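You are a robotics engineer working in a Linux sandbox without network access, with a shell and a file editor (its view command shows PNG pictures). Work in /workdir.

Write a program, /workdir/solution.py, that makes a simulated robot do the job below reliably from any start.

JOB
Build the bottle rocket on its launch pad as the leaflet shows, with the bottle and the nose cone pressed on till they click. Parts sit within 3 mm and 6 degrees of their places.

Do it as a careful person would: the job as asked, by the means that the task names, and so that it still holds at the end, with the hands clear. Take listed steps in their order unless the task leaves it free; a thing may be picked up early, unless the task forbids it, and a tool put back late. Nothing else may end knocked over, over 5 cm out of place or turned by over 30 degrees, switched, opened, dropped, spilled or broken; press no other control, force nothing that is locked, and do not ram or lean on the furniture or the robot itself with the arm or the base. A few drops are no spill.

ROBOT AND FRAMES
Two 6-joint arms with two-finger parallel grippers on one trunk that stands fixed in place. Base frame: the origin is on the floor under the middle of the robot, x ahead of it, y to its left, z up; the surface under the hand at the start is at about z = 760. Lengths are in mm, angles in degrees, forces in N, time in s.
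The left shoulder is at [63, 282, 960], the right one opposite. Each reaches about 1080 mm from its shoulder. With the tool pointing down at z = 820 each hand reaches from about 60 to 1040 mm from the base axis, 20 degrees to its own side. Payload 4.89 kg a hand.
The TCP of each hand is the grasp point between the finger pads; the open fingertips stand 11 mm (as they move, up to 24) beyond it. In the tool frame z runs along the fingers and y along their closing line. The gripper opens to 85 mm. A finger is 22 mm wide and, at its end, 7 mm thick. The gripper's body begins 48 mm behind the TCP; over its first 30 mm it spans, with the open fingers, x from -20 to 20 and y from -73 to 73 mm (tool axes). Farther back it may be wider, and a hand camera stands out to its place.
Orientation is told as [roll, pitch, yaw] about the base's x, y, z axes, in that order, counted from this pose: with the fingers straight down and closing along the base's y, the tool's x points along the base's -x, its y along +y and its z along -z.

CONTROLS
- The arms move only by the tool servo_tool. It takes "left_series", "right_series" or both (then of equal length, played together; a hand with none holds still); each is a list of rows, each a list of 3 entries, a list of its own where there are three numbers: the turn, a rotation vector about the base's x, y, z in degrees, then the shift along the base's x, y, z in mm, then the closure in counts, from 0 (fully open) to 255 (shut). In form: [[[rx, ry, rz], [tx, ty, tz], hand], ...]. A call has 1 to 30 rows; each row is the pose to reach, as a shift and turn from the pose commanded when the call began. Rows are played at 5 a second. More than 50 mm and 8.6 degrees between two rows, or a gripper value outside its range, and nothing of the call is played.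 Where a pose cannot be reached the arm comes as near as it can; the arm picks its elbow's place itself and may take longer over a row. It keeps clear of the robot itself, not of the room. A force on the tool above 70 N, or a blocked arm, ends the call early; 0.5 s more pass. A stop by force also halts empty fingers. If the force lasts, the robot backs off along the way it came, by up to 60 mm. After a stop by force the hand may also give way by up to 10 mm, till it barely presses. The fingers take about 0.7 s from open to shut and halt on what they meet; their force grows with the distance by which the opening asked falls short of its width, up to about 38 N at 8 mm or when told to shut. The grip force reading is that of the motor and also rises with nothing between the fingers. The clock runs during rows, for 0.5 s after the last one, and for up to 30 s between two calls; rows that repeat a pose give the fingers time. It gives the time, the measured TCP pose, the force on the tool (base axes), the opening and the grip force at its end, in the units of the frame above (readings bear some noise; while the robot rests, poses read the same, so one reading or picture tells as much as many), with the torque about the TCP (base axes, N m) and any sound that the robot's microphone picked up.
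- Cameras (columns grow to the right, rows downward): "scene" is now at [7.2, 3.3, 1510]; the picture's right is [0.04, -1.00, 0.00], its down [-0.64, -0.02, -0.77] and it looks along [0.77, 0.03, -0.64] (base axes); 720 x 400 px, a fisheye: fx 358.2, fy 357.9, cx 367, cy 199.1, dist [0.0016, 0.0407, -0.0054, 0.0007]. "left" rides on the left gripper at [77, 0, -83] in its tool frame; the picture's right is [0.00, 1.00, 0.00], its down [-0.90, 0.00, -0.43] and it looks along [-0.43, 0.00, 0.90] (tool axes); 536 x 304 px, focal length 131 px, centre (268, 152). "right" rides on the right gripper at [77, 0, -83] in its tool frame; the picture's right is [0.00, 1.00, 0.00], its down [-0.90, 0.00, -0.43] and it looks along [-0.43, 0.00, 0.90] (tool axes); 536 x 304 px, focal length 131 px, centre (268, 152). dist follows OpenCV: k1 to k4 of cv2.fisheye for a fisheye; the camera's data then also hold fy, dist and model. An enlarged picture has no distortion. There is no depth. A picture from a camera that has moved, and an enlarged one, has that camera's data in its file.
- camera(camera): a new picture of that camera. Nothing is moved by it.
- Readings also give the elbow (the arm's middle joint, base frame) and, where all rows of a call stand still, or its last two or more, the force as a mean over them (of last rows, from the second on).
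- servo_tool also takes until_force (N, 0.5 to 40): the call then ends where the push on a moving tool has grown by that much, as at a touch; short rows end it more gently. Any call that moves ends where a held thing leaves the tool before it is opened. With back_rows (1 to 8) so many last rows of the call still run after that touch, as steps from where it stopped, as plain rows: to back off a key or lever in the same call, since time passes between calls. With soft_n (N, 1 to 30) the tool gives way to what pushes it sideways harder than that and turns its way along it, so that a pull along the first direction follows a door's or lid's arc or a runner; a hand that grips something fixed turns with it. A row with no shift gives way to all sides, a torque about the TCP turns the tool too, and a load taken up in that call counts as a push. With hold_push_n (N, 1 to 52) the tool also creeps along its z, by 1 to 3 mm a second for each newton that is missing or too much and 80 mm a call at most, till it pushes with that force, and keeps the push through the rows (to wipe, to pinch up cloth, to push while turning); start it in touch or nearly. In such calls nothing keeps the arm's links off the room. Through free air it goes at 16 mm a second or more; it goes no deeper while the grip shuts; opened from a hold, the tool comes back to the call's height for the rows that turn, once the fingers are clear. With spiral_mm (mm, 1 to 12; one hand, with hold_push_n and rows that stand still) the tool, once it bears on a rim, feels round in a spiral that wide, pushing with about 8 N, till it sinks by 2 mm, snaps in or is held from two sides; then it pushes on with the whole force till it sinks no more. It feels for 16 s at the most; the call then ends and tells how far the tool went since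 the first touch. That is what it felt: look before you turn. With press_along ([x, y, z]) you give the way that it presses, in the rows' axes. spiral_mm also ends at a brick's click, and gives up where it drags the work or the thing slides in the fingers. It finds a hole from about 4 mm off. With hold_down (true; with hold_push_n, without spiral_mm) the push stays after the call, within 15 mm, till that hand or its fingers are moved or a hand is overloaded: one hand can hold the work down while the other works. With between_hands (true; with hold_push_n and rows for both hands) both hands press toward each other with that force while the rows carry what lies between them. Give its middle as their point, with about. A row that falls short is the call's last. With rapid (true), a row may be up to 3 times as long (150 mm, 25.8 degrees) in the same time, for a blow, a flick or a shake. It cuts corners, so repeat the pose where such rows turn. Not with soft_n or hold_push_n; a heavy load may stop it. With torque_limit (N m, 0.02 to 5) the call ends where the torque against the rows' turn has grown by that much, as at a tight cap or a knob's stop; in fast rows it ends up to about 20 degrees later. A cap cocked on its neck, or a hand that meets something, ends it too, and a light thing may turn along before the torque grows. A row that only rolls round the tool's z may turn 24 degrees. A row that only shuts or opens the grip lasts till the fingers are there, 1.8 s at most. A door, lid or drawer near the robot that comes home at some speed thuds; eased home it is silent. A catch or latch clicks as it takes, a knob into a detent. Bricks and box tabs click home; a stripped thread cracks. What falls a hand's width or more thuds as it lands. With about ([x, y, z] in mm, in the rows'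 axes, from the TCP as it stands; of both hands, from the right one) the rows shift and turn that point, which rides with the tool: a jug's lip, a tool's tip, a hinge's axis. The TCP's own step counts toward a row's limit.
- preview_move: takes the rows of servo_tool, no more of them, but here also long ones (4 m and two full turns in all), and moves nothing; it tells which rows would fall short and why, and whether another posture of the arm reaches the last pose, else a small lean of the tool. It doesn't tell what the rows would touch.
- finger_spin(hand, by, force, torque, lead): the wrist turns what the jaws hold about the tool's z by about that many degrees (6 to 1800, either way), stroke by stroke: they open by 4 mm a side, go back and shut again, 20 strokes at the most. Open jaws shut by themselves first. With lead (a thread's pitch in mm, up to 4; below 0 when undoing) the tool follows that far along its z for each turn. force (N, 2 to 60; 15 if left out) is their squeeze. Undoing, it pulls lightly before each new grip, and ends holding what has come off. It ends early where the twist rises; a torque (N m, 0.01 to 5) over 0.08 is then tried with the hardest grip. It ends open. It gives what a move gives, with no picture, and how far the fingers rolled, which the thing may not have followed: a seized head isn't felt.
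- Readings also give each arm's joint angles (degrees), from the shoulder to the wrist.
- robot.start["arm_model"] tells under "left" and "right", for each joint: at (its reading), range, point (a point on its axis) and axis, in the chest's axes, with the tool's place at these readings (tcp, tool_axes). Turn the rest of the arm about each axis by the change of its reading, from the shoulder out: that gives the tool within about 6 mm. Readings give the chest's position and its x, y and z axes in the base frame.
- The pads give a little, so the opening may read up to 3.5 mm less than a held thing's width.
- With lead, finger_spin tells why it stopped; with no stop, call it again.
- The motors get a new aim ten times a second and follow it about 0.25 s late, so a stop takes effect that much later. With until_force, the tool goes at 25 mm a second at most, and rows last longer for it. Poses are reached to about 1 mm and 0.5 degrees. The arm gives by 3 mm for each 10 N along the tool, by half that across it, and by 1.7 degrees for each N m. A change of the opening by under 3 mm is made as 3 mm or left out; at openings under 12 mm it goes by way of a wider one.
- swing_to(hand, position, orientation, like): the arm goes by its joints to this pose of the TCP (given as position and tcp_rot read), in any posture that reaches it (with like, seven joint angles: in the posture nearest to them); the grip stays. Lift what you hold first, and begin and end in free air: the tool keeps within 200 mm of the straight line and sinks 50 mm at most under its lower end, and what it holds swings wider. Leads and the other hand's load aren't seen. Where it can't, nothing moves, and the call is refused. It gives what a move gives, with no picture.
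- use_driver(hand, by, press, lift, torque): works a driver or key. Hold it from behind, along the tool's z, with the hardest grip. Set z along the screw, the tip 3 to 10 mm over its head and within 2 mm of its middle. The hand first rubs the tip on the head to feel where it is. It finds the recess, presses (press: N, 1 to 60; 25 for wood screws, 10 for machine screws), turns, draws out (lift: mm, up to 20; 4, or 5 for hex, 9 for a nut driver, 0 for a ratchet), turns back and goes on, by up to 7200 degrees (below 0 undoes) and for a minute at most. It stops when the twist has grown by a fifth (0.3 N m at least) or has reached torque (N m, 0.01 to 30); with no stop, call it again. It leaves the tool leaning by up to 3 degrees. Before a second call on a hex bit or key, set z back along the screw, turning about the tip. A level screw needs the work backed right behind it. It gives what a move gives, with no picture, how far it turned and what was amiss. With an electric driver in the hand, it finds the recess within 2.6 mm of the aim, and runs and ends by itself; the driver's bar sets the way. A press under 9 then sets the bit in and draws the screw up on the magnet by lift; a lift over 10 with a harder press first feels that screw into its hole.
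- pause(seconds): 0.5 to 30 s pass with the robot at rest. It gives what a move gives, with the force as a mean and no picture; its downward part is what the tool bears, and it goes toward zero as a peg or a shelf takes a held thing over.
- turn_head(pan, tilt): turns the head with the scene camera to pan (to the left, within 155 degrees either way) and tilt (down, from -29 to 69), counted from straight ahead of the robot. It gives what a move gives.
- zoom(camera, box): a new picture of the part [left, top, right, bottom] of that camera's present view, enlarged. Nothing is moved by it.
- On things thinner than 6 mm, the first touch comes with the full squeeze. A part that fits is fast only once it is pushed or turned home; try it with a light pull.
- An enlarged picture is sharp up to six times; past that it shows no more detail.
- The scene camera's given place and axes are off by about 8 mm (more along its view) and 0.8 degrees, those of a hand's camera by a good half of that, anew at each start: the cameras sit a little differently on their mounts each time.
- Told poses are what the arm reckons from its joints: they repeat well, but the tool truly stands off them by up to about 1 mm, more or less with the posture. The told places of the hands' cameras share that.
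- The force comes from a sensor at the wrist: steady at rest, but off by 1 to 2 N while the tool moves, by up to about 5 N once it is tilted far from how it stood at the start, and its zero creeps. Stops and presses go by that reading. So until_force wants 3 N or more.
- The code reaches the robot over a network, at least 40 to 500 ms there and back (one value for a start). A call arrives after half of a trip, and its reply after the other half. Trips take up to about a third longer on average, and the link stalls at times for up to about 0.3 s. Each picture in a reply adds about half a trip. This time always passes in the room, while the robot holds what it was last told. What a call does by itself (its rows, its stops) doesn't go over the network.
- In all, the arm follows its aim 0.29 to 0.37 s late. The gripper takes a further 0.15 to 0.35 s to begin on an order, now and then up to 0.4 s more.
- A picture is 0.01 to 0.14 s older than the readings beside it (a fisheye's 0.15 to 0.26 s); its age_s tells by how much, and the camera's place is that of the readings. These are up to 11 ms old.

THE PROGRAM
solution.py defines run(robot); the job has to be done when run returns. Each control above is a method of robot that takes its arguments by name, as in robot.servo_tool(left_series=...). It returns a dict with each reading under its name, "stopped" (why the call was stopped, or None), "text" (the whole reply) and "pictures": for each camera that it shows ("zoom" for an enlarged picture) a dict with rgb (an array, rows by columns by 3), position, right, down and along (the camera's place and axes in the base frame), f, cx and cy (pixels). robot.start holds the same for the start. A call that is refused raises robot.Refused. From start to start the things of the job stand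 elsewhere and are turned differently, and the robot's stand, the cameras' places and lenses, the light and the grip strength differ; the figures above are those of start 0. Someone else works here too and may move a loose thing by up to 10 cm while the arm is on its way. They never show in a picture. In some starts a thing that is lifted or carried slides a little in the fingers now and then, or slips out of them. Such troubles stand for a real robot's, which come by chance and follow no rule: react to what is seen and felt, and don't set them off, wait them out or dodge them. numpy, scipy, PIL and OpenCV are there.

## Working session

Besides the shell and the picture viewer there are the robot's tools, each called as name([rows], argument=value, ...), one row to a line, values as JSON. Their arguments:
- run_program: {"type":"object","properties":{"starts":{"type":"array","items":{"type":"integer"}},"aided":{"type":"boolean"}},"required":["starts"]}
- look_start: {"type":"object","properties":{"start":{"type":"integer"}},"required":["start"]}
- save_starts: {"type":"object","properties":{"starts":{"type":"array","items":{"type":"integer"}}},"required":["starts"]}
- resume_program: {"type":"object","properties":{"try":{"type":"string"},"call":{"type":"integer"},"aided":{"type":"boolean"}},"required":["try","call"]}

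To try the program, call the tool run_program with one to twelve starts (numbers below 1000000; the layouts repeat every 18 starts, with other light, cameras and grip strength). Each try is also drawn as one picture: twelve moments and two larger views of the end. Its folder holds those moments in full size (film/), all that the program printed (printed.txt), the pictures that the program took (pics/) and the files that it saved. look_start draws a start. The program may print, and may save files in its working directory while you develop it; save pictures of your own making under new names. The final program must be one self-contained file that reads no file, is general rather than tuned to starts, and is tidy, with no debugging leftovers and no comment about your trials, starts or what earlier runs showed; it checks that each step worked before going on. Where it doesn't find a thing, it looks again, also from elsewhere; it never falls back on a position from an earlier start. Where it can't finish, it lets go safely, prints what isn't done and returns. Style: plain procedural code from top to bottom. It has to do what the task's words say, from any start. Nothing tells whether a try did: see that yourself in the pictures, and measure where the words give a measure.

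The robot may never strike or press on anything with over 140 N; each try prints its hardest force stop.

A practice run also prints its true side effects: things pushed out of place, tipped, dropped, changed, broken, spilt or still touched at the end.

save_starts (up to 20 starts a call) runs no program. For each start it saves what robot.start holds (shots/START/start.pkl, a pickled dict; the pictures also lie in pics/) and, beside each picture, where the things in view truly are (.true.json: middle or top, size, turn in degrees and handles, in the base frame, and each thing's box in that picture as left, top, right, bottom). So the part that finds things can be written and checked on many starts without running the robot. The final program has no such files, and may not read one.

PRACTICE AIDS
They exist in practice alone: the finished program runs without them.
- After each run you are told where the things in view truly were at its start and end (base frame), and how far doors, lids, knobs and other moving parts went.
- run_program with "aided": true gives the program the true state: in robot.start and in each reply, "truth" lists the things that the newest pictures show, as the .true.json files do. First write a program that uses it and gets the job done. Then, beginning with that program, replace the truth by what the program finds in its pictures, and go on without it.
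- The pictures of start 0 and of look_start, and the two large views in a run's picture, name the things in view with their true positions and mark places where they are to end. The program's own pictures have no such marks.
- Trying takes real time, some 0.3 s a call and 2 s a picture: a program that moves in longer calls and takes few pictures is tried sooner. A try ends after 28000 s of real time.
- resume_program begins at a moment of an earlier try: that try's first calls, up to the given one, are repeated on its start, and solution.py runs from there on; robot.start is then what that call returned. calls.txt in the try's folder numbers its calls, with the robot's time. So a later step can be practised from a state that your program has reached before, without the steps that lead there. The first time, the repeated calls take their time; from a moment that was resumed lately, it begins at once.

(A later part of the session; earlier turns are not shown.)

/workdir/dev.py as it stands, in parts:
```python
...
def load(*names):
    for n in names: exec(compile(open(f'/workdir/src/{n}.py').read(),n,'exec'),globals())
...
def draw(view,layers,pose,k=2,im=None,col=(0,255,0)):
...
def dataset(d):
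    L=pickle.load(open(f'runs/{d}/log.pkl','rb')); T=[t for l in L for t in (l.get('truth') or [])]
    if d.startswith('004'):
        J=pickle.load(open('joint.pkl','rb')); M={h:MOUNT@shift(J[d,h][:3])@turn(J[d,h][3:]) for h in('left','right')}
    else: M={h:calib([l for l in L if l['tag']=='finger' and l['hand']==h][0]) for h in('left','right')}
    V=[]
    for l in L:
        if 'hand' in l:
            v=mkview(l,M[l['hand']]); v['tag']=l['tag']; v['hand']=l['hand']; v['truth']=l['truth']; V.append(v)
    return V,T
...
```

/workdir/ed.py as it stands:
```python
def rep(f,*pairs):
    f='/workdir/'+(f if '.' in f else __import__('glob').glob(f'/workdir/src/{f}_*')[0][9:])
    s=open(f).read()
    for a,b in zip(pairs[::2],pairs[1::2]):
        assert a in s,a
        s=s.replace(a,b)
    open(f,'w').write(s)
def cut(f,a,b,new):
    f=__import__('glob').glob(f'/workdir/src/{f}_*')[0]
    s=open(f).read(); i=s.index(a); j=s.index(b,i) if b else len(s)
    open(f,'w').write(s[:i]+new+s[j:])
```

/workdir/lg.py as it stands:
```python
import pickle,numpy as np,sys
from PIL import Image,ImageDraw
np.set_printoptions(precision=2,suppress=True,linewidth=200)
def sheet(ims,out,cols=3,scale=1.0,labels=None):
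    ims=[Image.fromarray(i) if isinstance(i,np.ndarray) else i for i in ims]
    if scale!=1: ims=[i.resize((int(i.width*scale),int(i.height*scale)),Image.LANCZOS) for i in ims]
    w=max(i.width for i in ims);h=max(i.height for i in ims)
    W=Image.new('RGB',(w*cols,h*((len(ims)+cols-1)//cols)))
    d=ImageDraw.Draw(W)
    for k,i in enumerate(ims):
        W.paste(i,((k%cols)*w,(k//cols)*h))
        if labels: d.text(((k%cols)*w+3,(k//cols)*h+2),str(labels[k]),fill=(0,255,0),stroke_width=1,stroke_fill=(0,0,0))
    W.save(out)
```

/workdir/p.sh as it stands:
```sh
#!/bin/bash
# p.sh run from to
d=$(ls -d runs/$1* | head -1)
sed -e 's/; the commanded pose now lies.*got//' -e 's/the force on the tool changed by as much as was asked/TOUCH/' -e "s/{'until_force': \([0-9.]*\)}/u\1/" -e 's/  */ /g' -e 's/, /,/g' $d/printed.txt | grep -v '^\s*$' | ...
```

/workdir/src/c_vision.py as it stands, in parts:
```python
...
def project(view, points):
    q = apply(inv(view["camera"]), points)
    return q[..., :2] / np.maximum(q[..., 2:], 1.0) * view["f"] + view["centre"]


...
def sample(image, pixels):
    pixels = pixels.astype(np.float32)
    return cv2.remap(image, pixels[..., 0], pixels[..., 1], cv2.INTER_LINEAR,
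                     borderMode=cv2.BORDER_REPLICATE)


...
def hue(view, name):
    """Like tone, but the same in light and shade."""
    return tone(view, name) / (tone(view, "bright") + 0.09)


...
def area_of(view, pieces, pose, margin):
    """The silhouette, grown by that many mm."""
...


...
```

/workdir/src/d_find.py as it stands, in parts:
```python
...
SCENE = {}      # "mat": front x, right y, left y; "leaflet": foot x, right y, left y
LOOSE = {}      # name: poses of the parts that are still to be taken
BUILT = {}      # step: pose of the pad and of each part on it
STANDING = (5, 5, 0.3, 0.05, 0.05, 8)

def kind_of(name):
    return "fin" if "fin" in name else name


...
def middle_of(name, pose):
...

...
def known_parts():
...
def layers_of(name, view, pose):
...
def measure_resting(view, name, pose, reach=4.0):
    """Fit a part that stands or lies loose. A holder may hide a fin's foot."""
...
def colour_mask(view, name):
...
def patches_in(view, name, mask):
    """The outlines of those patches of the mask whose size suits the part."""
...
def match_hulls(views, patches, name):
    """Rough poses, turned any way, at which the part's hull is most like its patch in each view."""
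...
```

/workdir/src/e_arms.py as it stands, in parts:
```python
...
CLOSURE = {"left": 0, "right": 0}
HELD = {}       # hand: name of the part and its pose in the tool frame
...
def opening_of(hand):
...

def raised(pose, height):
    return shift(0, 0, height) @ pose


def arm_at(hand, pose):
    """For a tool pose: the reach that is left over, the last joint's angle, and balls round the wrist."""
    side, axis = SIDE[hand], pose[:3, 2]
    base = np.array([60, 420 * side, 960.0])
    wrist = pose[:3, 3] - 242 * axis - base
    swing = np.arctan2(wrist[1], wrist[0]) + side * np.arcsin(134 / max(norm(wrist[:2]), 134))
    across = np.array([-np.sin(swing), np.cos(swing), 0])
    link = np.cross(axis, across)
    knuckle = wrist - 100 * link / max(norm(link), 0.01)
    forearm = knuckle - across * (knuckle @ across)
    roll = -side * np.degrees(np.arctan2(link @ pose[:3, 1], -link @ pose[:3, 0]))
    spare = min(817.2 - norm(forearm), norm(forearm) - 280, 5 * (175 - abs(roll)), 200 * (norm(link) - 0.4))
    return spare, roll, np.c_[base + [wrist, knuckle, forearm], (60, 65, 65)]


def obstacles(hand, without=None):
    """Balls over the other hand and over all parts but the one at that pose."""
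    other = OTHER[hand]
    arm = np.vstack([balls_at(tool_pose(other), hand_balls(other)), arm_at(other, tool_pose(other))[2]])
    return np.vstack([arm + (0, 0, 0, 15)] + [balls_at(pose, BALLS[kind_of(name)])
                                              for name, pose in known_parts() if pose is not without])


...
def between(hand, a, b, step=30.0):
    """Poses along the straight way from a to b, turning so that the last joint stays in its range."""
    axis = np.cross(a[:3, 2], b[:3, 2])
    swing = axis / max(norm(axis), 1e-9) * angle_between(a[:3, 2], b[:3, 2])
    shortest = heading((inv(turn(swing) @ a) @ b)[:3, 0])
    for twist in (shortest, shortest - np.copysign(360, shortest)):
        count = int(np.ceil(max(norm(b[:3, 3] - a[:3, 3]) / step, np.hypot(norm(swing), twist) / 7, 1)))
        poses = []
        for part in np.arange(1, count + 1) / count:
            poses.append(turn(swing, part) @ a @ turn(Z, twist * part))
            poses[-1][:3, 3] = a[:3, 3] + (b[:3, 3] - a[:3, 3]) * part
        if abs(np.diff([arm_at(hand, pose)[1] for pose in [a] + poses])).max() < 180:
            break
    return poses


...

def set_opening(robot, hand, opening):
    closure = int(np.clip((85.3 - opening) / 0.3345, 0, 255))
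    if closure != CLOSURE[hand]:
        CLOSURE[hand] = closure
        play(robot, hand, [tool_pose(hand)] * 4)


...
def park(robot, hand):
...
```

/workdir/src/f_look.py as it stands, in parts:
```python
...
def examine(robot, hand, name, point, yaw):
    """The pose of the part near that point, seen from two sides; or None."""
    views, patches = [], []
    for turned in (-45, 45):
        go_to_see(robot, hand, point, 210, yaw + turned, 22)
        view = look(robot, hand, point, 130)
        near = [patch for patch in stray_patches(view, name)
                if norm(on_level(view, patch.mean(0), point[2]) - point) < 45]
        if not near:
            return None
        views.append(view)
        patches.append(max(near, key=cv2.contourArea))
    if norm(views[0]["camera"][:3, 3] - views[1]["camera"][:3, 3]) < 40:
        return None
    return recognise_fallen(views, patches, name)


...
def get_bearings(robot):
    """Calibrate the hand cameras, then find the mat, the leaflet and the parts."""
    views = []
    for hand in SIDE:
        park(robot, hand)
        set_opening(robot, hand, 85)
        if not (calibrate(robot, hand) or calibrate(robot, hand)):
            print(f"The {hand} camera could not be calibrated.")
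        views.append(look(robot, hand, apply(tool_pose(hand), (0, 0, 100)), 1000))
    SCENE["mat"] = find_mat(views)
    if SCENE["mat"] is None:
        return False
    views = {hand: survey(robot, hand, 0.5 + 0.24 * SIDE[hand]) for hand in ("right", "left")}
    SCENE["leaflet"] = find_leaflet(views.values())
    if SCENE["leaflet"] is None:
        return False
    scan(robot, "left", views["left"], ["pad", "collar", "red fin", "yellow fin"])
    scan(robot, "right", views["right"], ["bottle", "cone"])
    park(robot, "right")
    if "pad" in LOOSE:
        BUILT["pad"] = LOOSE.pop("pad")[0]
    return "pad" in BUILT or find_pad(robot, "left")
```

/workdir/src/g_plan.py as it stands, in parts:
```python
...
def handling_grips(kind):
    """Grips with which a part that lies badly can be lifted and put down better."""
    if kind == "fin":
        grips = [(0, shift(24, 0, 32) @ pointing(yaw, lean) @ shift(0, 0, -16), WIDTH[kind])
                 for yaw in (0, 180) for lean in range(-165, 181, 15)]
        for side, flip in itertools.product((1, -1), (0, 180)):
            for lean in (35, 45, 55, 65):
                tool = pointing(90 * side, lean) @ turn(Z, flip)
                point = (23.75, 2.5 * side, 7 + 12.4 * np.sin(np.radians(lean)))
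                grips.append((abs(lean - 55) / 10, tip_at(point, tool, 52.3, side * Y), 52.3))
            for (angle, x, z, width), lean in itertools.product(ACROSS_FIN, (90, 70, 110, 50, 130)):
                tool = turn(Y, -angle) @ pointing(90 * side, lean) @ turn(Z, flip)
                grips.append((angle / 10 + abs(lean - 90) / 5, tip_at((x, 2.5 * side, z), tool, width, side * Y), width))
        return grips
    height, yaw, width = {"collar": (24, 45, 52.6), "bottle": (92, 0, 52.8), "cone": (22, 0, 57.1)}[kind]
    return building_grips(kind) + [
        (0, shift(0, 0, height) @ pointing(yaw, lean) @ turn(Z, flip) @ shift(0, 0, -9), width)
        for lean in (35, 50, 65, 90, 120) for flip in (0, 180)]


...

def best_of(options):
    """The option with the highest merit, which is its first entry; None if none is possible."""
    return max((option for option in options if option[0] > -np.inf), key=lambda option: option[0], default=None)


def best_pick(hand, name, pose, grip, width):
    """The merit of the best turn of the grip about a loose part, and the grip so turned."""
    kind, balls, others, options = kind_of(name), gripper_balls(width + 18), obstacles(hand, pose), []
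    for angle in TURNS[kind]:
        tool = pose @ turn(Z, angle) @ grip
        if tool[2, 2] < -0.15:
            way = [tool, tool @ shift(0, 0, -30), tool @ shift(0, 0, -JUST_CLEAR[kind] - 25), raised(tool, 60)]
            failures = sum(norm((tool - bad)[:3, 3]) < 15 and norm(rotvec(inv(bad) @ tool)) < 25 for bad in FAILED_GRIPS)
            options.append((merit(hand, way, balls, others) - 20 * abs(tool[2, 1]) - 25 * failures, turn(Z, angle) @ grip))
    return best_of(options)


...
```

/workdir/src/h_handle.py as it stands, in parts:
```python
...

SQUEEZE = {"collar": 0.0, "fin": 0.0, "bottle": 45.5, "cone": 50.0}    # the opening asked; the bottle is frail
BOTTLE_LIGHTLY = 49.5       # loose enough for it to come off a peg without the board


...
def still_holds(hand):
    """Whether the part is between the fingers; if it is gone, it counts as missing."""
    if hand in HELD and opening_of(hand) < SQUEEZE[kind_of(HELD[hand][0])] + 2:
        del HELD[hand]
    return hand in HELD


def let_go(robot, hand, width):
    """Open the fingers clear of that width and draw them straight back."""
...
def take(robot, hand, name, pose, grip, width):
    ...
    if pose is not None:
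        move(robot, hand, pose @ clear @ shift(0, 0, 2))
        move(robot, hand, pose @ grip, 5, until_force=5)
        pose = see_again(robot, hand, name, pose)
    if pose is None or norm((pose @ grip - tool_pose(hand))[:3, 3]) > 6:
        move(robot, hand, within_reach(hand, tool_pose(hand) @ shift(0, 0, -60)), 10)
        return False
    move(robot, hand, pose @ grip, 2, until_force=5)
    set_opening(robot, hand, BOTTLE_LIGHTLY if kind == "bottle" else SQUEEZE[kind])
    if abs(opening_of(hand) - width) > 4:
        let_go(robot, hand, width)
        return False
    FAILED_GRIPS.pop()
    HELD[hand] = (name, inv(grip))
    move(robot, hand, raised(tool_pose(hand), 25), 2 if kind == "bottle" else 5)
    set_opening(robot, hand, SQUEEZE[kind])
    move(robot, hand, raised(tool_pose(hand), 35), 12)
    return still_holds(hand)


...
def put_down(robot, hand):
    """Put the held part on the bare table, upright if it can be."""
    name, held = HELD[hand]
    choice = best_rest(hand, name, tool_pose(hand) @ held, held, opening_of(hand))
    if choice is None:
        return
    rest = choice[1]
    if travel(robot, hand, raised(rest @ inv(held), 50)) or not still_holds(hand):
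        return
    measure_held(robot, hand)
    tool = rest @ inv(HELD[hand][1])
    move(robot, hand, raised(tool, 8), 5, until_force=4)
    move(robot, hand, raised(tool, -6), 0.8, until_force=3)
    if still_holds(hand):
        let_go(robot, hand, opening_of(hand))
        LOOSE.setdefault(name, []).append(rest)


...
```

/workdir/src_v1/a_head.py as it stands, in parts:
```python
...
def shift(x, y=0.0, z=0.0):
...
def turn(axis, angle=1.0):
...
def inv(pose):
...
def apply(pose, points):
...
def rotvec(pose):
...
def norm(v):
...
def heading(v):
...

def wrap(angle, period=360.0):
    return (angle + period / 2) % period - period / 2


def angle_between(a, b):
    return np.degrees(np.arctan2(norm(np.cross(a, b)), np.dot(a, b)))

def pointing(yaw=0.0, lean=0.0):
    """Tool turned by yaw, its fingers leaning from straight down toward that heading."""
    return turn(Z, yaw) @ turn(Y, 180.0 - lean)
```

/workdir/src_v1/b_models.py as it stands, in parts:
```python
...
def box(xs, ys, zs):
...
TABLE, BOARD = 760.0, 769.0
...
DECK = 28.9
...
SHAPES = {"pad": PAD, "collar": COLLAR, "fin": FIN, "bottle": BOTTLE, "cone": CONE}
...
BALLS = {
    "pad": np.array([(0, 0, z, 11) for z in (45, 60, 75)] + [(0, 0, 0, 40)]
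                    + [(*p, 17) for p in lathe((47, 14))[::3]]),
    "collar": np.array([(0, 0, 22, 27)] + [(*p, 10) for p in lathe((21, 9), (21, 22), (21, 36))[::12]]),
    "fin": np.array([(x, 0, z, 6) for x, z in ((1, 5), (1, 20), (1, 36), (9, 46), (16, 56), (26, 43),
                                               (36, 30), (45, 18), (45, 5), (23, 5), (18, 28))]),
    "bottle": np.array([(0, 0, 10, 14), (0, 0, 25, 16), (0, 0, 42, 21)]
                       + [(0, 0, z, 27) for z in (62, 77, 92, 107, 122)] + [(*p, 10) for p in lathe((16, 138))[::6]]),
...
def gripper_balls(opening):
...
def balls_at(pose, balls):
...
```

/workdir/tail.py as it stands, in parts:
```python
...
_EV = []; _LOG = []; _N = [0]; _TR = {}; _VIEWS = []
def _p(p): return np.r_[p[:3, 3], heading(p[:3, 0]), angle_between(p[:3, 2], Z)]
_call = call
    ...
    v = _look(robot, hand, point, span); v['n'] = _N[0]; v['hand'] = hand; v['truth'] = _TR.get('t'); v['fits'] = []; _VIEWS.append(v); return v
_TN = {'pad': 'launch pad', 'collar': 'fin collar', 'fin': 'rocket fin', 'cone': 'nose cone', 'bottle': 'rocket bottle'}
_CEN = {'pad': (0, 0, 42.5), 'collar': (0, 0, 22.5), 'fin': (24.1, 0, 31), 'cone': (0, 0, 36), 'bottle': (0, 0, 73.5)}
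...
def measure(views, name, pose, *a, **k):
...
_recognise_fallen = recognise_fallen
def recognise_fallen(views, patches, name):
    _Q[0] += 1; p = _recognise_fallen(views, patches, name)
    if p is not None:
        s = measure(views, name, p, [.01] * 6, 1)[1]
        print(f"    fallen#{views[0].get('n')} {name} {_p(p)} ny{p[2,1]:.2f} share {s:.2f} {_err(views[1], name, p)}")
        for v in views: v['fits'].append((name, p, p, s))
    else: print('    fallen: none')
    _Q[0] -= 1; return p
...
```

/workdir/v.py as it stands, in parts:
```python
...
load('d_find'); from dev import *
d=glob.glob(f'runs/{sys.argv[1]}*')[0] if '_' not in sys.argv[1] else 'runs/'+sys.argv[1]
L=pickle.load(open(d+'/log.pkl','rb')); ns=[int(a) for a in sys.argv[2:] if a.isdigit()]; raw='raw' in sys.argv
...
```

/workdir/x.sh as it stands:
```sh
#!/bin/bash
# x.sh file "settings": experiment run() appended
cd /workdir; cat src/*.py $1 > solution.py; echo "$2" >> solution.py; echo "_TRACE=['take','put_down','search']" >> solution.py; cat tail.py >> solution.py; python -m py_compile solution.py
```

View /workdir/o.png

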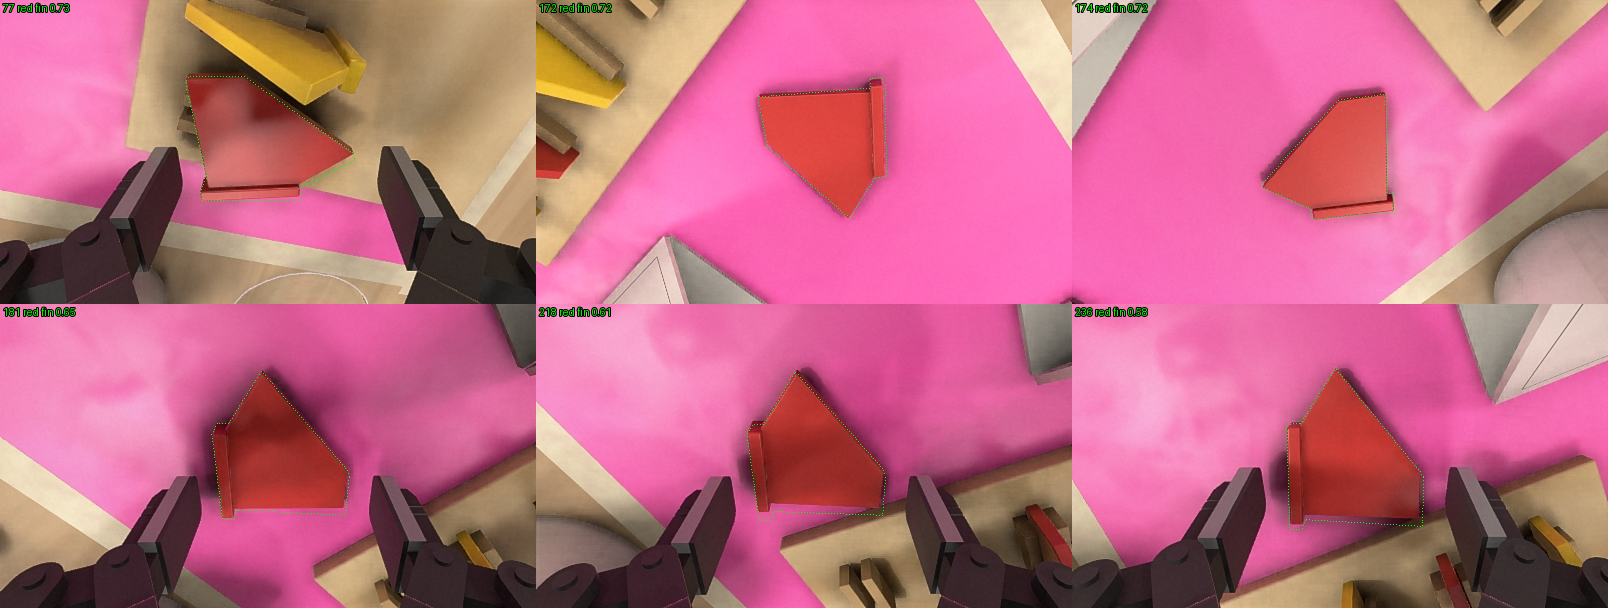

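```bash
cd /workdir && python - <<'EOF'
from ed import *
cut('d','def recognise_fallen',None,'''def resting_near(name, pose):
    """Poses near this one at which the part rests on the table, a board or the pad's deck."""
    about = shift(middle_of(name, pose))
    for face in [-Z] + [(0.05, side, 0) for side in (1, -1) if "fin" in name]:
        normal = pose[:3, :3] @ face
        if angle_between(normal, -Z) < 12:
            pose = about @ swing(normal, -Z) @ inv(about) @ pose
    lowest = apply(pose, np.vstack(SHAPES[kind_of(name)]))[:, 2].min()
    return [raised(pose, level - lowest) for level in (TABLE, BOARD, TABLE + DECK) if abs(level - lowest) < 7]


def recognise_fallen(views, patches, name):
    """The exact pose of a part that may lie any way, from two close views; or None."""
    about, options = shift(middle_of(name, np.eye(4))), []
    for pose in match_hulls(views, patches, name):
        for reach in (6, 2):
            pose, share = measure(views, name, pose, (5, 5, 5, 15, 15, 15), reach, about)
        if share > 0.5 and apply(pose, np.vstack(SHAPES[kind_of(name)]))[:, 2].min() > TABLE - 7:
            options.append((share, pose))
    if not options:
        return None
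    free, options = best_of(options)[1], []
    for bonus, pose in [(0, free)] + [(0.1, pose) for pose in resting_near(name, free)]:
        fits = [measure_resting(view, name, pose) for view in views]
        options.append((bonus + np.mean([share for _, share in fits]), fits[0][0]))
    print("    rest", [round(o[0], 2) for o in options])  # DEV
    return best_of(options)[1]


def boards_around(views, name, pose):
    """Balls over what covers the mat round a fallen part: that is at least as high as a board."""
    front, right, left = SCENE["mat"]
    points = box(range(-70, 71, 5), range(-70, 71, 5), [BOARD]) + middle_of(name, pose) * (1, 1, 0)
    covered = (points[:, 0] > front + 6) & (points[:, 1] > right + 6) & (points[:, 1] < left - 6)
    for view in views:
        bare = (hue(view, "pink") > 0.12) | area_of(view, SHAPES[kind_of(name)], pose, 3)
        covered &= sample(bare.astype(np.uint8), project(view, points)[None])[0] == 0
    return np.c_[points[covered] - 5 * Z, np.full(covered.sum(), 5.0)]


''')
rep('g','''def best_of(options):
    """The option with the highest merit, which is its first entry; None if none is possible."""
    return max((option for option in options if option[0] > -np.inf), key=lambda option: option[0], default=None)


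''','',
'''    kind, balls, others, options = kind_of(name), gripper_balls(width + 18), obstacles(hand, pose), []
''','''    kind, others, options = kind_of(name), obstacles(hand, pose), []
    balls = np.vstack([gripper_balls(width + 18), gripper_balls(width)])
''','2.5 * side','2 * side')
rep('e','''def raised(pose, height):
    return shift(0, 0, height) @ pose


''','','''    axis = np.cross(a[:3, 2], b[:3, 2])
    swing = axis / max(norm(axis), 1e-9) * angle_between(a[:3, 2], b[:3, 2])
    shortest = heading((inv(turn(swing) @ a) @ b)[:3, 0])
''','''    tilt = rotvec(swing(a[:3, 2], b[:3, 2]))
    shortest = heading((inv(turn(tilt) @ a) @ b)[:3, 0])
''','np.hypot(norm(swing), twist)','np.hypot(norm(tilt), twist)','turn(swing, part)','turn(tilt, part)',
'''    swing = np.arctan2(wrist[1], wrist[0]) + side * np.arcsin(134 / max(norm(wrist[:2]), 134))
    across = np.array([-np.sin(swing), np.cos(swing), 0])''','''    pan = np.arctan2(wrist[1], wrist[0]) + side * np.arcsin(134 / max(norm(wrist[:2]), 134))
    across = np.array([-np.sin(pan), np.cos(pan), 0])''',
'''    """Balls over the other hand and over all parts but the one at that pose."""''','''    """Balls over the other hand, the fixtures, and all parts but the one at that pose."""''',
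'''    return np.vstack([arm + (0, 0, 0, 15)] + [balls_at(pose, BALLS[kind_of(name)])
                                              for name, pose in known_parts() if pose is not without])''',
'''    parts = [balls_at(pose, BALLS[kind_of(name)]) for name, pose in known_parts() if pose is not without]
    return np.vstack([arm + (0, 0, 0, 15), *FIXTURES.values(), *parts])''',
'''def set_opening(robot, hand, opening):
    closure = int(np.clip((85.3 - opening) / 0.3345, 0, 255))
''','''def closure_for(opening):
    return int(np.clip((85.3 - opening) / 0.3345, 0, 255))


def set_opening(robot, hand, opening):
    closure = closure_for(opening)
''')
rep('a','''def pointing(''','''def swing(a, b):
    """The least turn that takes the direction a to b."""
    axis = np.cross(a, b)
    return turn(axis / max(norm(axis), 1e-9), angle_between(a, b))


def raised(pose, height):
    return shift(0, 0, height) @ pose


def best_of(options):
    """The option with the highest merit, which is its first entry; None if none is possible."""
    return max((option for option in options if option[0] > -np.inf), key=lambda option: option[0], default=None)


def pointing(''','''def wrap(angle, period=360.0):
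    return (angle + period / 2) % period - period / 2


''','')
rep('tail.py','def _p(p):','def wrap(a, p): return (a + p / 2) % p - p / 2\ndef _p(p):')
rep('d','''STANDING = (5''','''FIXTURES = {}   # balls over the fins' holders and over the boards near a fallen part
STANDING = (5''')
rep('b','''    "bottle": np.array([(0, 0, 10, 14)''','''    "holder": np.array([(x, y, 8, 5) for x in (13, 19, 25, 31, 37) for y in (-3, 3)]),
    "bottle": np.array([(0, 0, 10, 14)''')
rep('f','''    return recognise_fallen(views, patches, name)
''','''    pose = recognise_fallen(views, patches, name)
    if pose is not None:
        FIXTURES["boards"] = boards_around(views, name, pose)
    return pose
''','''    park(robot, "right")
    if "pad" in LOOSE:''','''    for k, pose in enumerate(LOOSE.get("red fin", []) + LOOSE.get("yellow fin", [])):
        FIXTURES[f"holder {k}"] = balls_at(pose, BALLS["holder"])
    park(robot, "right")
    if "pad" in LOOSE:''')
rep('h','''SQUEEZE = {"collar": 0.0, "fin": 0.0, "bottle": 45.5, "cone": 50.0}    # the opening asked; the bottle is frail
BOTTLE_LIGHTLY = 49.5       # loose enough for it to come off a peg without the board
''','''SQUEEZE = {"collar": 10.0, "fin": 10.0, "bottle": 7.3, "cone": 7.1}    # the opening asked, under the width
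BOTTLE_LIGHTLY = 3.3        # loose enough for it to come off a peg without the board
''','opening_of(hand) < SQUEEZE[kind_of(HELD[hand][0])] + 2','closure_for(opening_of(hand) - 2) >= CLOSURE[hand]',
'set_opening(robot, hand, BOTTLE_LIGHTLY if kind == "bottle" else SQUEEZE[kind])','set_opening(robot, hand, width - (BOTTLE_LIGHTLY if kind == "bottle" else SQUEEZE[kind]))',
'set_opening(robot, hand, SQUEEZE[kind])','set_opening(robot, hand, width - SQUEEZE[kind])',
'''        let_go(robot, hand, opening_of(hand))
        LOOSE.setdefault(name, []).append(rest)
''','''        let_go(robot, hand, opening_of(hand))
''')
EOF
cat > t12.py <<'EOF'
# offline: re-run recognise_fallen on logged pairs
from dev import *
import dev,json,time
load('d_find','e_arms','f_look','g_plan'); from dev import *
TN={'fin':'rocket fin','cone':'nose cone','collar':'fin collar'}; CEN={'collar': (0, 0, 22.5), 'fin': (24.1, 0, 31), 'cone': (0, 0, 36)}
for d in sorted(glob.glob(f'runs/{sys.argv[1]}*')):
    L=pickle.load(open(d+'/log.pkl','rb')); SCENE.update(L['scene']); V=L['views']
    for a,b in zip(V,V[1:]):
        if a['fits'] and b['fits'] and a['fits'][0][2] is b['fits'][0][2] and a['hand']==b['hand']:
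            name,_,p,s=a['fits'][0]; k=kind_of(name)
            patches=[min(patches_in(v,name,colour_mask(v,name)),key=lambda c:norm(c.mean(0)-project(v,middle_of(name,p)))) for v in (a,b)]
            q=recognise_fallen([a,b],patches,name)
            t=min([t for t in b['truth'] if t['name']==TN[k]],key=lambda t:norm(apply(p,CEN[k])-t['centre']))
            print(d[-7:],a['n'],t['centre'],t['tilt'],'old',apply(p,CEN[k])-t['centre'],round(angle_between(p[:3,2],Z)),'new',q is not None and (apply(q,CEN[k])-t['centre'],round(angle_between(q[:3,2],Z)),len(boards_around([a,b],name,q))))
EOF
python t12.py 020 | paste - - | sed 's/np.float64//g; s/array//g; s/  */ /g'
```

```text
 rest [(1.0), (1.1)]	start11 65 [801.0, 332.0, 800.0] 0 old [ 0.86 -1.35 -0.15] 0 new (([ 0.89, -1.31, 0.01]), 0, 430)
 rest [(1.0), (1.1)]	start11 80 [801.0, 332.0, 800.0] 0 old [ 0.61 -1.31 0.05] 0 new (([ 0.59, -1.31, 0.02]), 0, 433)
 rest [(1.0), (1.1)]	start11 100 [806.0, 332.0, 800.0] 0 old [ 1.27 -0.74 -0.06] 0 new (([ 1.26, -0.65, 0.02]), 0, 402)
 rest [(0.98), (1.07)]	start11 121 [642.0, 330.0, 764.0] 90 old [ 1.01 -1.17 -1.16] 91 new (([ 0.96, -1.31, -0.94]), 90, 110)
 rest [(0.99), (1.09)]	start11 160 [842.0, 231.0, 787.0] 52 old [-0.22 -0.87 -0.38] 51 new (([-0.05, -1.01, -0.67]), 51, 476)
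 rest [(0.89), (0.99)]	start11 188 [594.0, 114.0, 764.0] 90 old [ 0.41 -1.25 0.14] 87 new (([ 0.69, -1.78, -1.08]), 89, 0)
start13 64 [849.0, 148.0, 773.0] 94 old [-0.43 -0.38 -2.83] 93 new False	 rest [(0.85), (1.1), (0.77)]
start13 125 [890.0, 276.0, 764.0] 90 old [-3.53 -1.04 4.65] 91 new (([-0.35, 5.21, -0.25]), 90, 139)	 rest [(0.92), (0.99)]
start13 145 [890.0, 300.0, 764.0] 90 old [ 0.08 -0.68 -3.6 ] 90 new (([-0.86, -0.13, -1.15]), 89, 95)	 rest [(0.85), (1.1), (0.76)]
start13 169 [899.0, 303.0, 764.0] 90 old [-4.77 -1.97 5.18] 91 new (([-0.93, 5.11, -0.18]), 90, 89)	 rest [(0.96), (1.06)]
start13 189 [924.0, 299.0, 764.0] 90 old [ 0.66 -0.76 -3.88] 90 new (([-0.27, -0.15, -1.06]), 89, 17)	 rest [(0.97), (0.97), (1.07)]
start13 244 [759.0, 259.0, 795.0] 90 old [ 0.14 -0.55 -1.95] 91 new (([-0.72, 0.35, 0.45]), 90, 483)	 rest [(0.91), (1.1)]
start13 282 [604.0, 274.0, 791.0] 0 old [-0.15 -0.2 -3.32] 0 new (([-0.91, 0.92, -0.03]), 0, 0)	 rest [(0.98), (1.1)]
start14 70 [852.0, 196.0, 800.0] 0 old [2.41 0.81 0.57] 0 new (([ 2.35, 0.19, -0. ]), 0, 383)	 rest [(0.81), (0.96)]
start14 91 [881.0, 242.0, 768.0] 103 old [1.27 0.02 1.58] 104 new (([ 1.81, -0.81, -0.05]), 104, 205)	 rest [(0.92), (0.95), (0.62)]
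start14 122 [658.0, 114.0, 764.0] 90 old [1.86 0.62 3.23] 82 new (([ 2.73, -1.34, -1. ]), 89, 0)	 rest [(0.93), (1.03)]
start14 160 [749.0, 176.0, 795.0] 130 old [1. 0.11 0.45] 131 new (([ 1.33, -0.42, -0.05]), 131, 322)	 rest [(0.87), (1.0)]
start14 206 [676.0, 111.0, 786.0] 90 old [ 1.65 -0.22 3.04] 89 new (([ 2.02, -1.44, 0.84]), 89, 48)	 rest [(0.84), (0.93)]
start14 246 [894.0, -31.0, 764.0] 90 old [1.28 0.63 1.61] 92 new (([ 1.68, -1.85, -0.92]), 89, 297)	 rest [(0.9)]
start16 68 [787.0, 364.0, 782.0] 90 old [ 0.63 -1.15 2.52] 86 new (([ 0.54, -1.24, 1.99]), 86, 352)	 rest [(0.81), (0.99)]
start16 86 [766.0, 360.0, 779.0] 103 old [ 0.78 -0.53 1.88] 100 new (([ 0.9 , -1.27, -0.31]), 99, 402)	 rest [(0.94), (1.05), (0.62)]
start16 115 [598.0, 227.0, 764.0] 90 old [ 0.7 -1.46 2.52] 83 new (([ 0.6 , -2.1 , -0.67]), 89, 0)	 rest [(1.0), (1.1)]
start16 151 [606.0, 232.0, 791.0] 0 old [ 1. -0.7 0.74] 0 new (([ 1.16, -0.99, -0.01]), 0, 0)	 rest [(0.88), (1.02), (0.66)]
start16 172 [904.0, 358.0, 764.0] 90 old [ 0.45 -1. 2.09] 93 new (([ 1.43, -2.11, -0.78]), 91, 10)	 rest [(0.84), (1.01), (0.65)]
start16 190 [891.0, 339.0, 764.0] 90 old [ 0.6 -0.43 1.98] 95 new (([ 1.62, -1.55, -0.78]), 91, 71)	 rest [(0.8), (0.99), (0.65)]
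start16 209 [880.0, 349.0, 764.0] 90 old [ 0.94 -0.81 1.64] 95 new (([ 1.84, -1.93, -0.94]), 91, 126)	 rest [(0.79), (1.02), (0.64)]
start16 227 [878.0, 326.0, 764.0] 90 old [ 0.4 -0.84 2.97] 96 new (([ 2.07, -1.9 , -1. ]), 91, 186)	 rest [(0.83), (0.94)]
start16 245 [876.0, 304.0, 764.0] 90 old [0.38 0.04 1.41] 93 new (([ 1.14, -1.81, -1.1 ]), 91, 282)	 rest [(1.0), (1.1)]
start16 300 [797.0, 311.0, 800.0] 0 old [ 0.62 -0.49 0.99] 0 new (([ 0.71, -0.98, 0.02]), 0, 550)	 rest [(0.85), (1.03)]
start16 304 [705.0, 351.0, 773.0] 90 old [ 0.29 -0.39 1.08] 92 new (([ 0.52, -0.92, -0.92]), 90, 397)	 rest [(1.0), (1.1)]
start16 323 [792.0, 314.0, 800.0] 0 old [ 0.58 -0.5 0.69] 0 new (([ 0.64, -0.91, 0.02]), 0, 550)	 rest [(0.82), (1.06)]
start16 327 [704.0, 352.0, 773.0] 90 old [ 0.13 -0.07 3.91] 86 new (([ 0.53, -1.01, -0.99]), 90, 401)	 rest [(1.0), (1.1)]
start16 339 [792.0, 314.0, 800.0] 0 old [ 0.57 -0.46 0.88] 0 new (([ 0.66, -1.02, 0.01]), 0, 547)	 rest [(0.82), (1.07)]
start16 343 [704.0, 352.0, 773.0] 90 old [ 0.12 -0.06 4.08] 86 new (([ 0.52, -1.03, -1.01]), 90, 402)	 rest [(0.99), (1.09)]
start16 362 [795.0, 316.0, 800.0] 0 old [ 0.47 -0.6 0.18] 0 new (([ 0.42, -0.84, -0.02]), 0, 525)	 rest [(0.82), (0.96)]
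start16 366 [679.0, 363.0, 773.0] 90 old [-0.19 -0.77 3.51] 87 new (([ 0.22, -1.72, -0.88]), 90, 311)	 rest [(1.0), (1.1)]
start16 384 [792.0, 318.0, 800.0] 0 old [0.62 0.24 0.8 ] 0 new (([ 0.7 , -0.32, 0.01]), 0, 525)	 rest [(0.87), (1.0)]
start16 388 [657.0, 371.0, 771.0] 92 old [ 0.14 -0.36 0.75] 94 new (([-0. , -0.5, 1.2]), 90, 232)	 rest [(0.97), (1.09)]
start16 427 [837.0, 266.0, 780.0] 57 old [1.1 0.16 1.44] 56 new (([ 1.36, -0.1 , 0.59]), 56, 316)	 rest [(0.98), (1.09)]
start16 442 [837.0, 266.0, 780.0] 57 old [1. 0.13 1.38] 56 new (([ 1.03, -0.04, 0.68]), 56, 299)	
```

```bash
cd /workdir && ./p.sh 020_start13 122 127 | cut -c1-170; ./p.sh 020_start13 142 147 | cut -c1-170; ./p.sh 020_start13 166 171 | cut -c1-170; python v.py 020_start13 64 66 125 127 145 147
```

```text
 #122 t257.7 l n14 p[519.8,330.2,999.3] r[0.1,0.2,-0.1] F[-0.3,0.4,0.2] w84.8/0 
 #123 t261.2 r n12 p[740.0,-116.1,1037.9] r[-0.2,-15.0,-0.1] F[-0.8,-0.6,0.4] w85.2/0 
 #126 t266.1 r n14 p[846.2,229.3,913.0] r[0.4,-40.9,44.8] F[-1.4,-1.1,1.8] w85.2/0 
 fallen#125 red fin [857.6 248.5 771.4 -9.9 90.9] ny-1.00 share 0.73 err[-3.5 -1. 4.6 2.1] tilt90
SEARCH left red fin -> None
 #142 t305.3 l n11 p[740.3,125.2,1037.8] r[0.0,-15.3,-0.2] F[-1.3,0.9,0.0] w85.2/0 
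 #144 t308.7 l n9 p[884.0,269.9,917.3] r[-0.1,-16.7,-44.8] F[-0.7,-0.1,-0.9] w85.2/0 
 #146 t313.1 l n14 p[884.2,297.6,918.1] r[0.2,-16.9,45.1] F[-1.3,0.7,0.7] w85.2/0 
 fallen#145 red fin [862. 271.9 761.7 -7.9 90.1] ny-1.00 share 0.94 err[ 0.1 -0.7 -3.6 0.1] tilt90
SEARCH left red fin -> None
PLAN_PUTTING_RIGHT left red fin -> (array([ 18.3,-17.9,16.8]),array([0.,1.,0.]),53.3)
 #166 t359.9 l n14 p[519.8,329.7,999.9] r[0.4,-0.3,0.4] F[-0.5,0.5,-0.6] w85.2/0 
 #167 t363.3 r n12 p[740.1,-116.2,1037.5] r[-0.1,-14.9,-0.2] F[-0.8,-0.5,1.3] w85.2/0 
 #170 t368.4 r n15 p[854.0,255.0,913.1] r[0.2,-40.9,45.0] F[-0.5,-0.6,2.6] w85.2/0 
 fallen#169 red fin [865.9 273.9 771.5 -8.5 91.2] ny-1.00 share 0.77 err[-4.8 -2. 5.2 0.5] tilt90
SEARCH left red fin -> None
```

View /workdir/o.png

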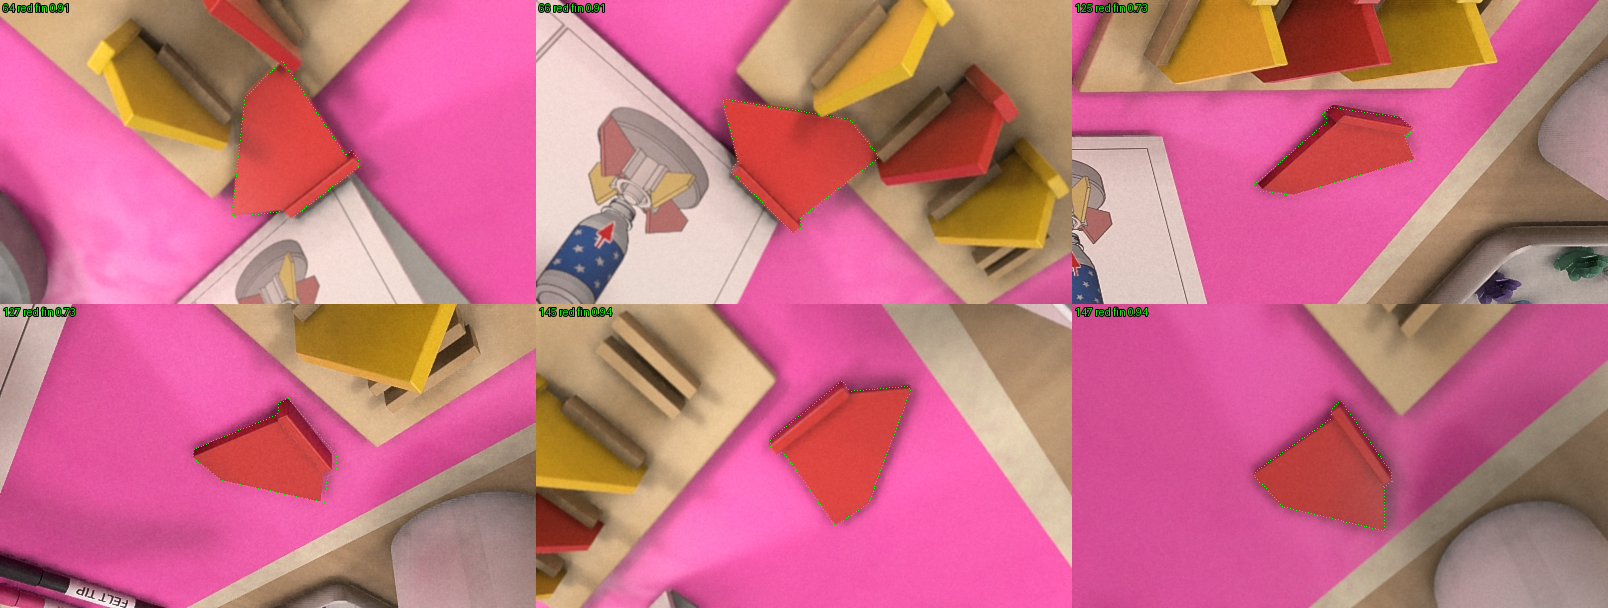

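```bash
cd /workdir && ./p.sh 020_start13 115 122 | cut -c1-170; python v.py 020_start13 117 119 121 143
```

```text
 #115 t242.3 l n5 p[790.1,240.9,894.2] r[3.7,-7.3,-4.4] F[-1.0,0.4,0.5] w84.8/0 
 #116 t244.9 l n8 p[740.3,125.2,1037.4] r[-0.1,-15.1,-0.1] F[-1.2,0.9,0.3] w84.8/0 
 #118 t248.3 l n9 p[884.1,248.7,918.3] r[-0.3,-16.9,-45.0] F[-0.5,0.0,-0.6] w84.8/0 
 #120 t252.7 l n14 p[884.7,274.5,917.6] r[0.0,-17.1,45.0] F[-1.1,0.9,1.0] w84.8/0 
 fallen: none
 #122 t257.7 l n14 p[519.8,330.2,999.3] r[0.1,0.2,-0.1] F[-0.3,0.4,0.2] w84.8/0 
```

View /workdir/o.png

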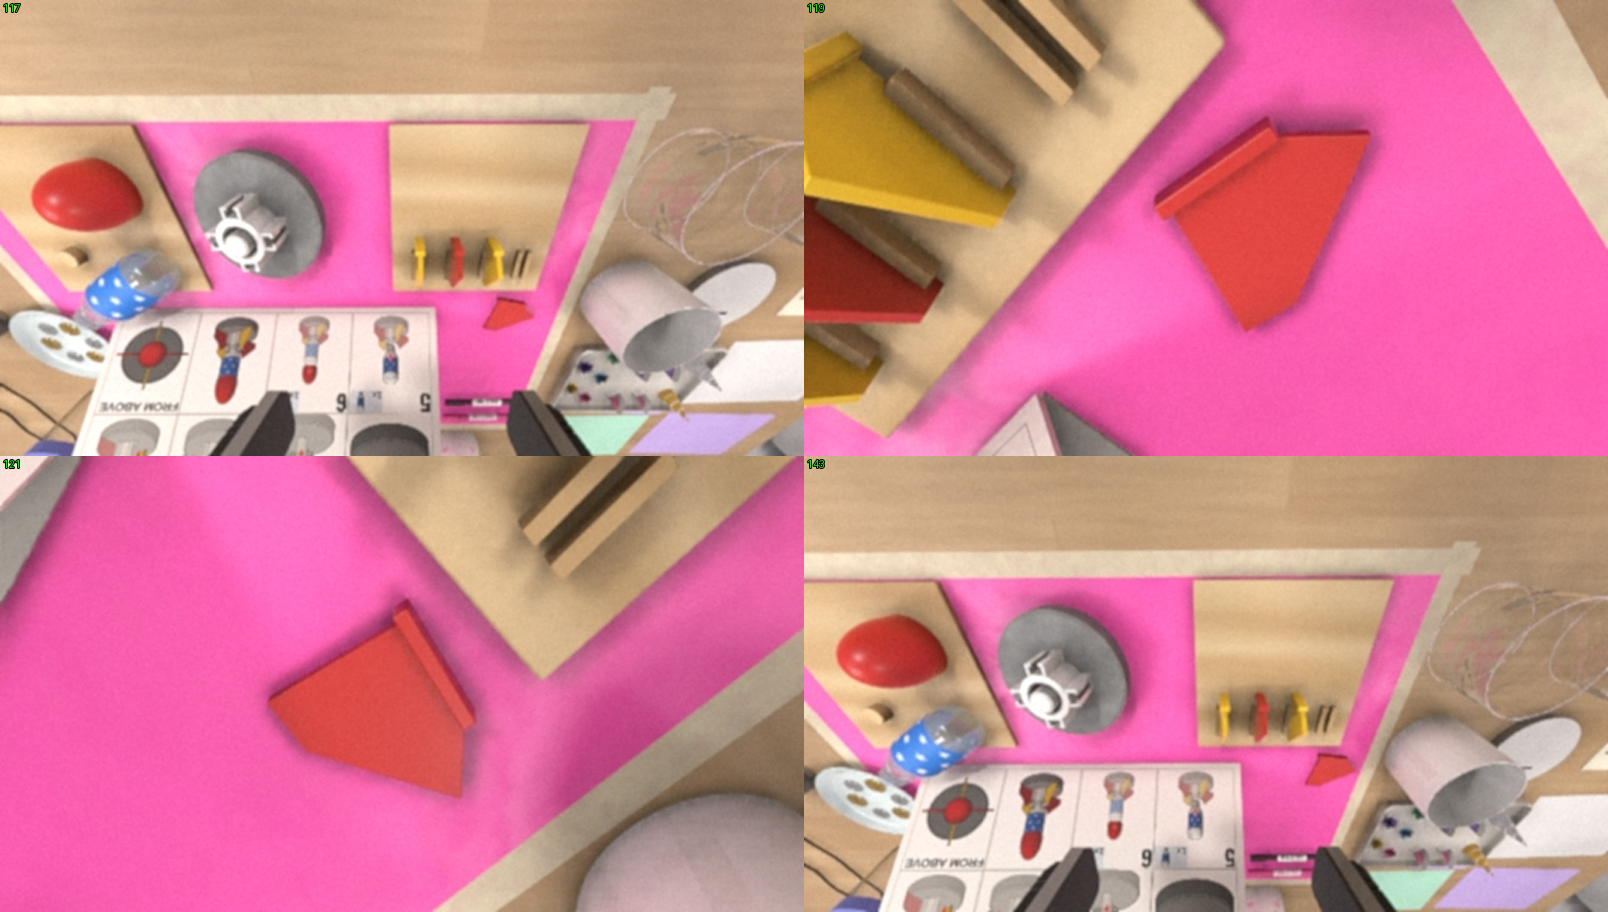

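```bash
cd /workdir && python - <<'EOF'
from ed import *
rep('d','> TABLE - 7:','> TABLE - 10:','if abs(level - lowest) < 7]','if abs(level - lowest) < 10]',
'''        fits = [measure_resting(view, name, pose) for view in views]
        options.append((bonus + np.mean([share for _, share in fits]), fits[0][0]))
    print("    rest", [round(o[0], 2) for o in options])  # DEV
''','''        fits = [measure_resting(view, name, pose) for view in views]
        options.append((bonus + np.mean([share for _, share in fits]), max(fits, key=lambda f: f[1])[0]))
    print("    rest", [round(float(o[0]), 2) for o in options])  # DEV
''')
EOF
cat > t13.py <<'EOF'
from dev import *
load('d_find','e_arms','f_look','g_plan'); from dev import *
L=pickle.load(open(glob.glob(f'runs/{sys.argv[1]}*')[0]+'/log.pkl','rb')); SCENE.update(L['scene']); name=sys.argv[2]
a,b=[v for v in L['views'] if v['n'] in map(int,sys.argv[3:5])]
patches=[min(patches_in(v,name,colour_mask(v,name)),key=lambda c:norm(c.mean(0)-(268,152))) for v in (a,b)]
q=recognise_fallen([a,b],patches,name); print(q)
sheet([draw(v,layers_of(name,v,q),q,1.5) for v in (a,b)],'o.png',cols=2,labels=['',''])
EOF
python t13.py 020_start13 "red fin" 119 121; ./x.sh x1.py "TEST='collar'; TRIALS=4; TILT=30; SEED=0"
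```

```text
    rest [0.88, 0.96]
[[  0.98  -0.06   0.21 859.9 ]
 [ -0.21   0.02   0.98 250.93]
 [ -0.06  -1.     0.01 763.99]
 [  0.     0.     0.     1.  ]]
```

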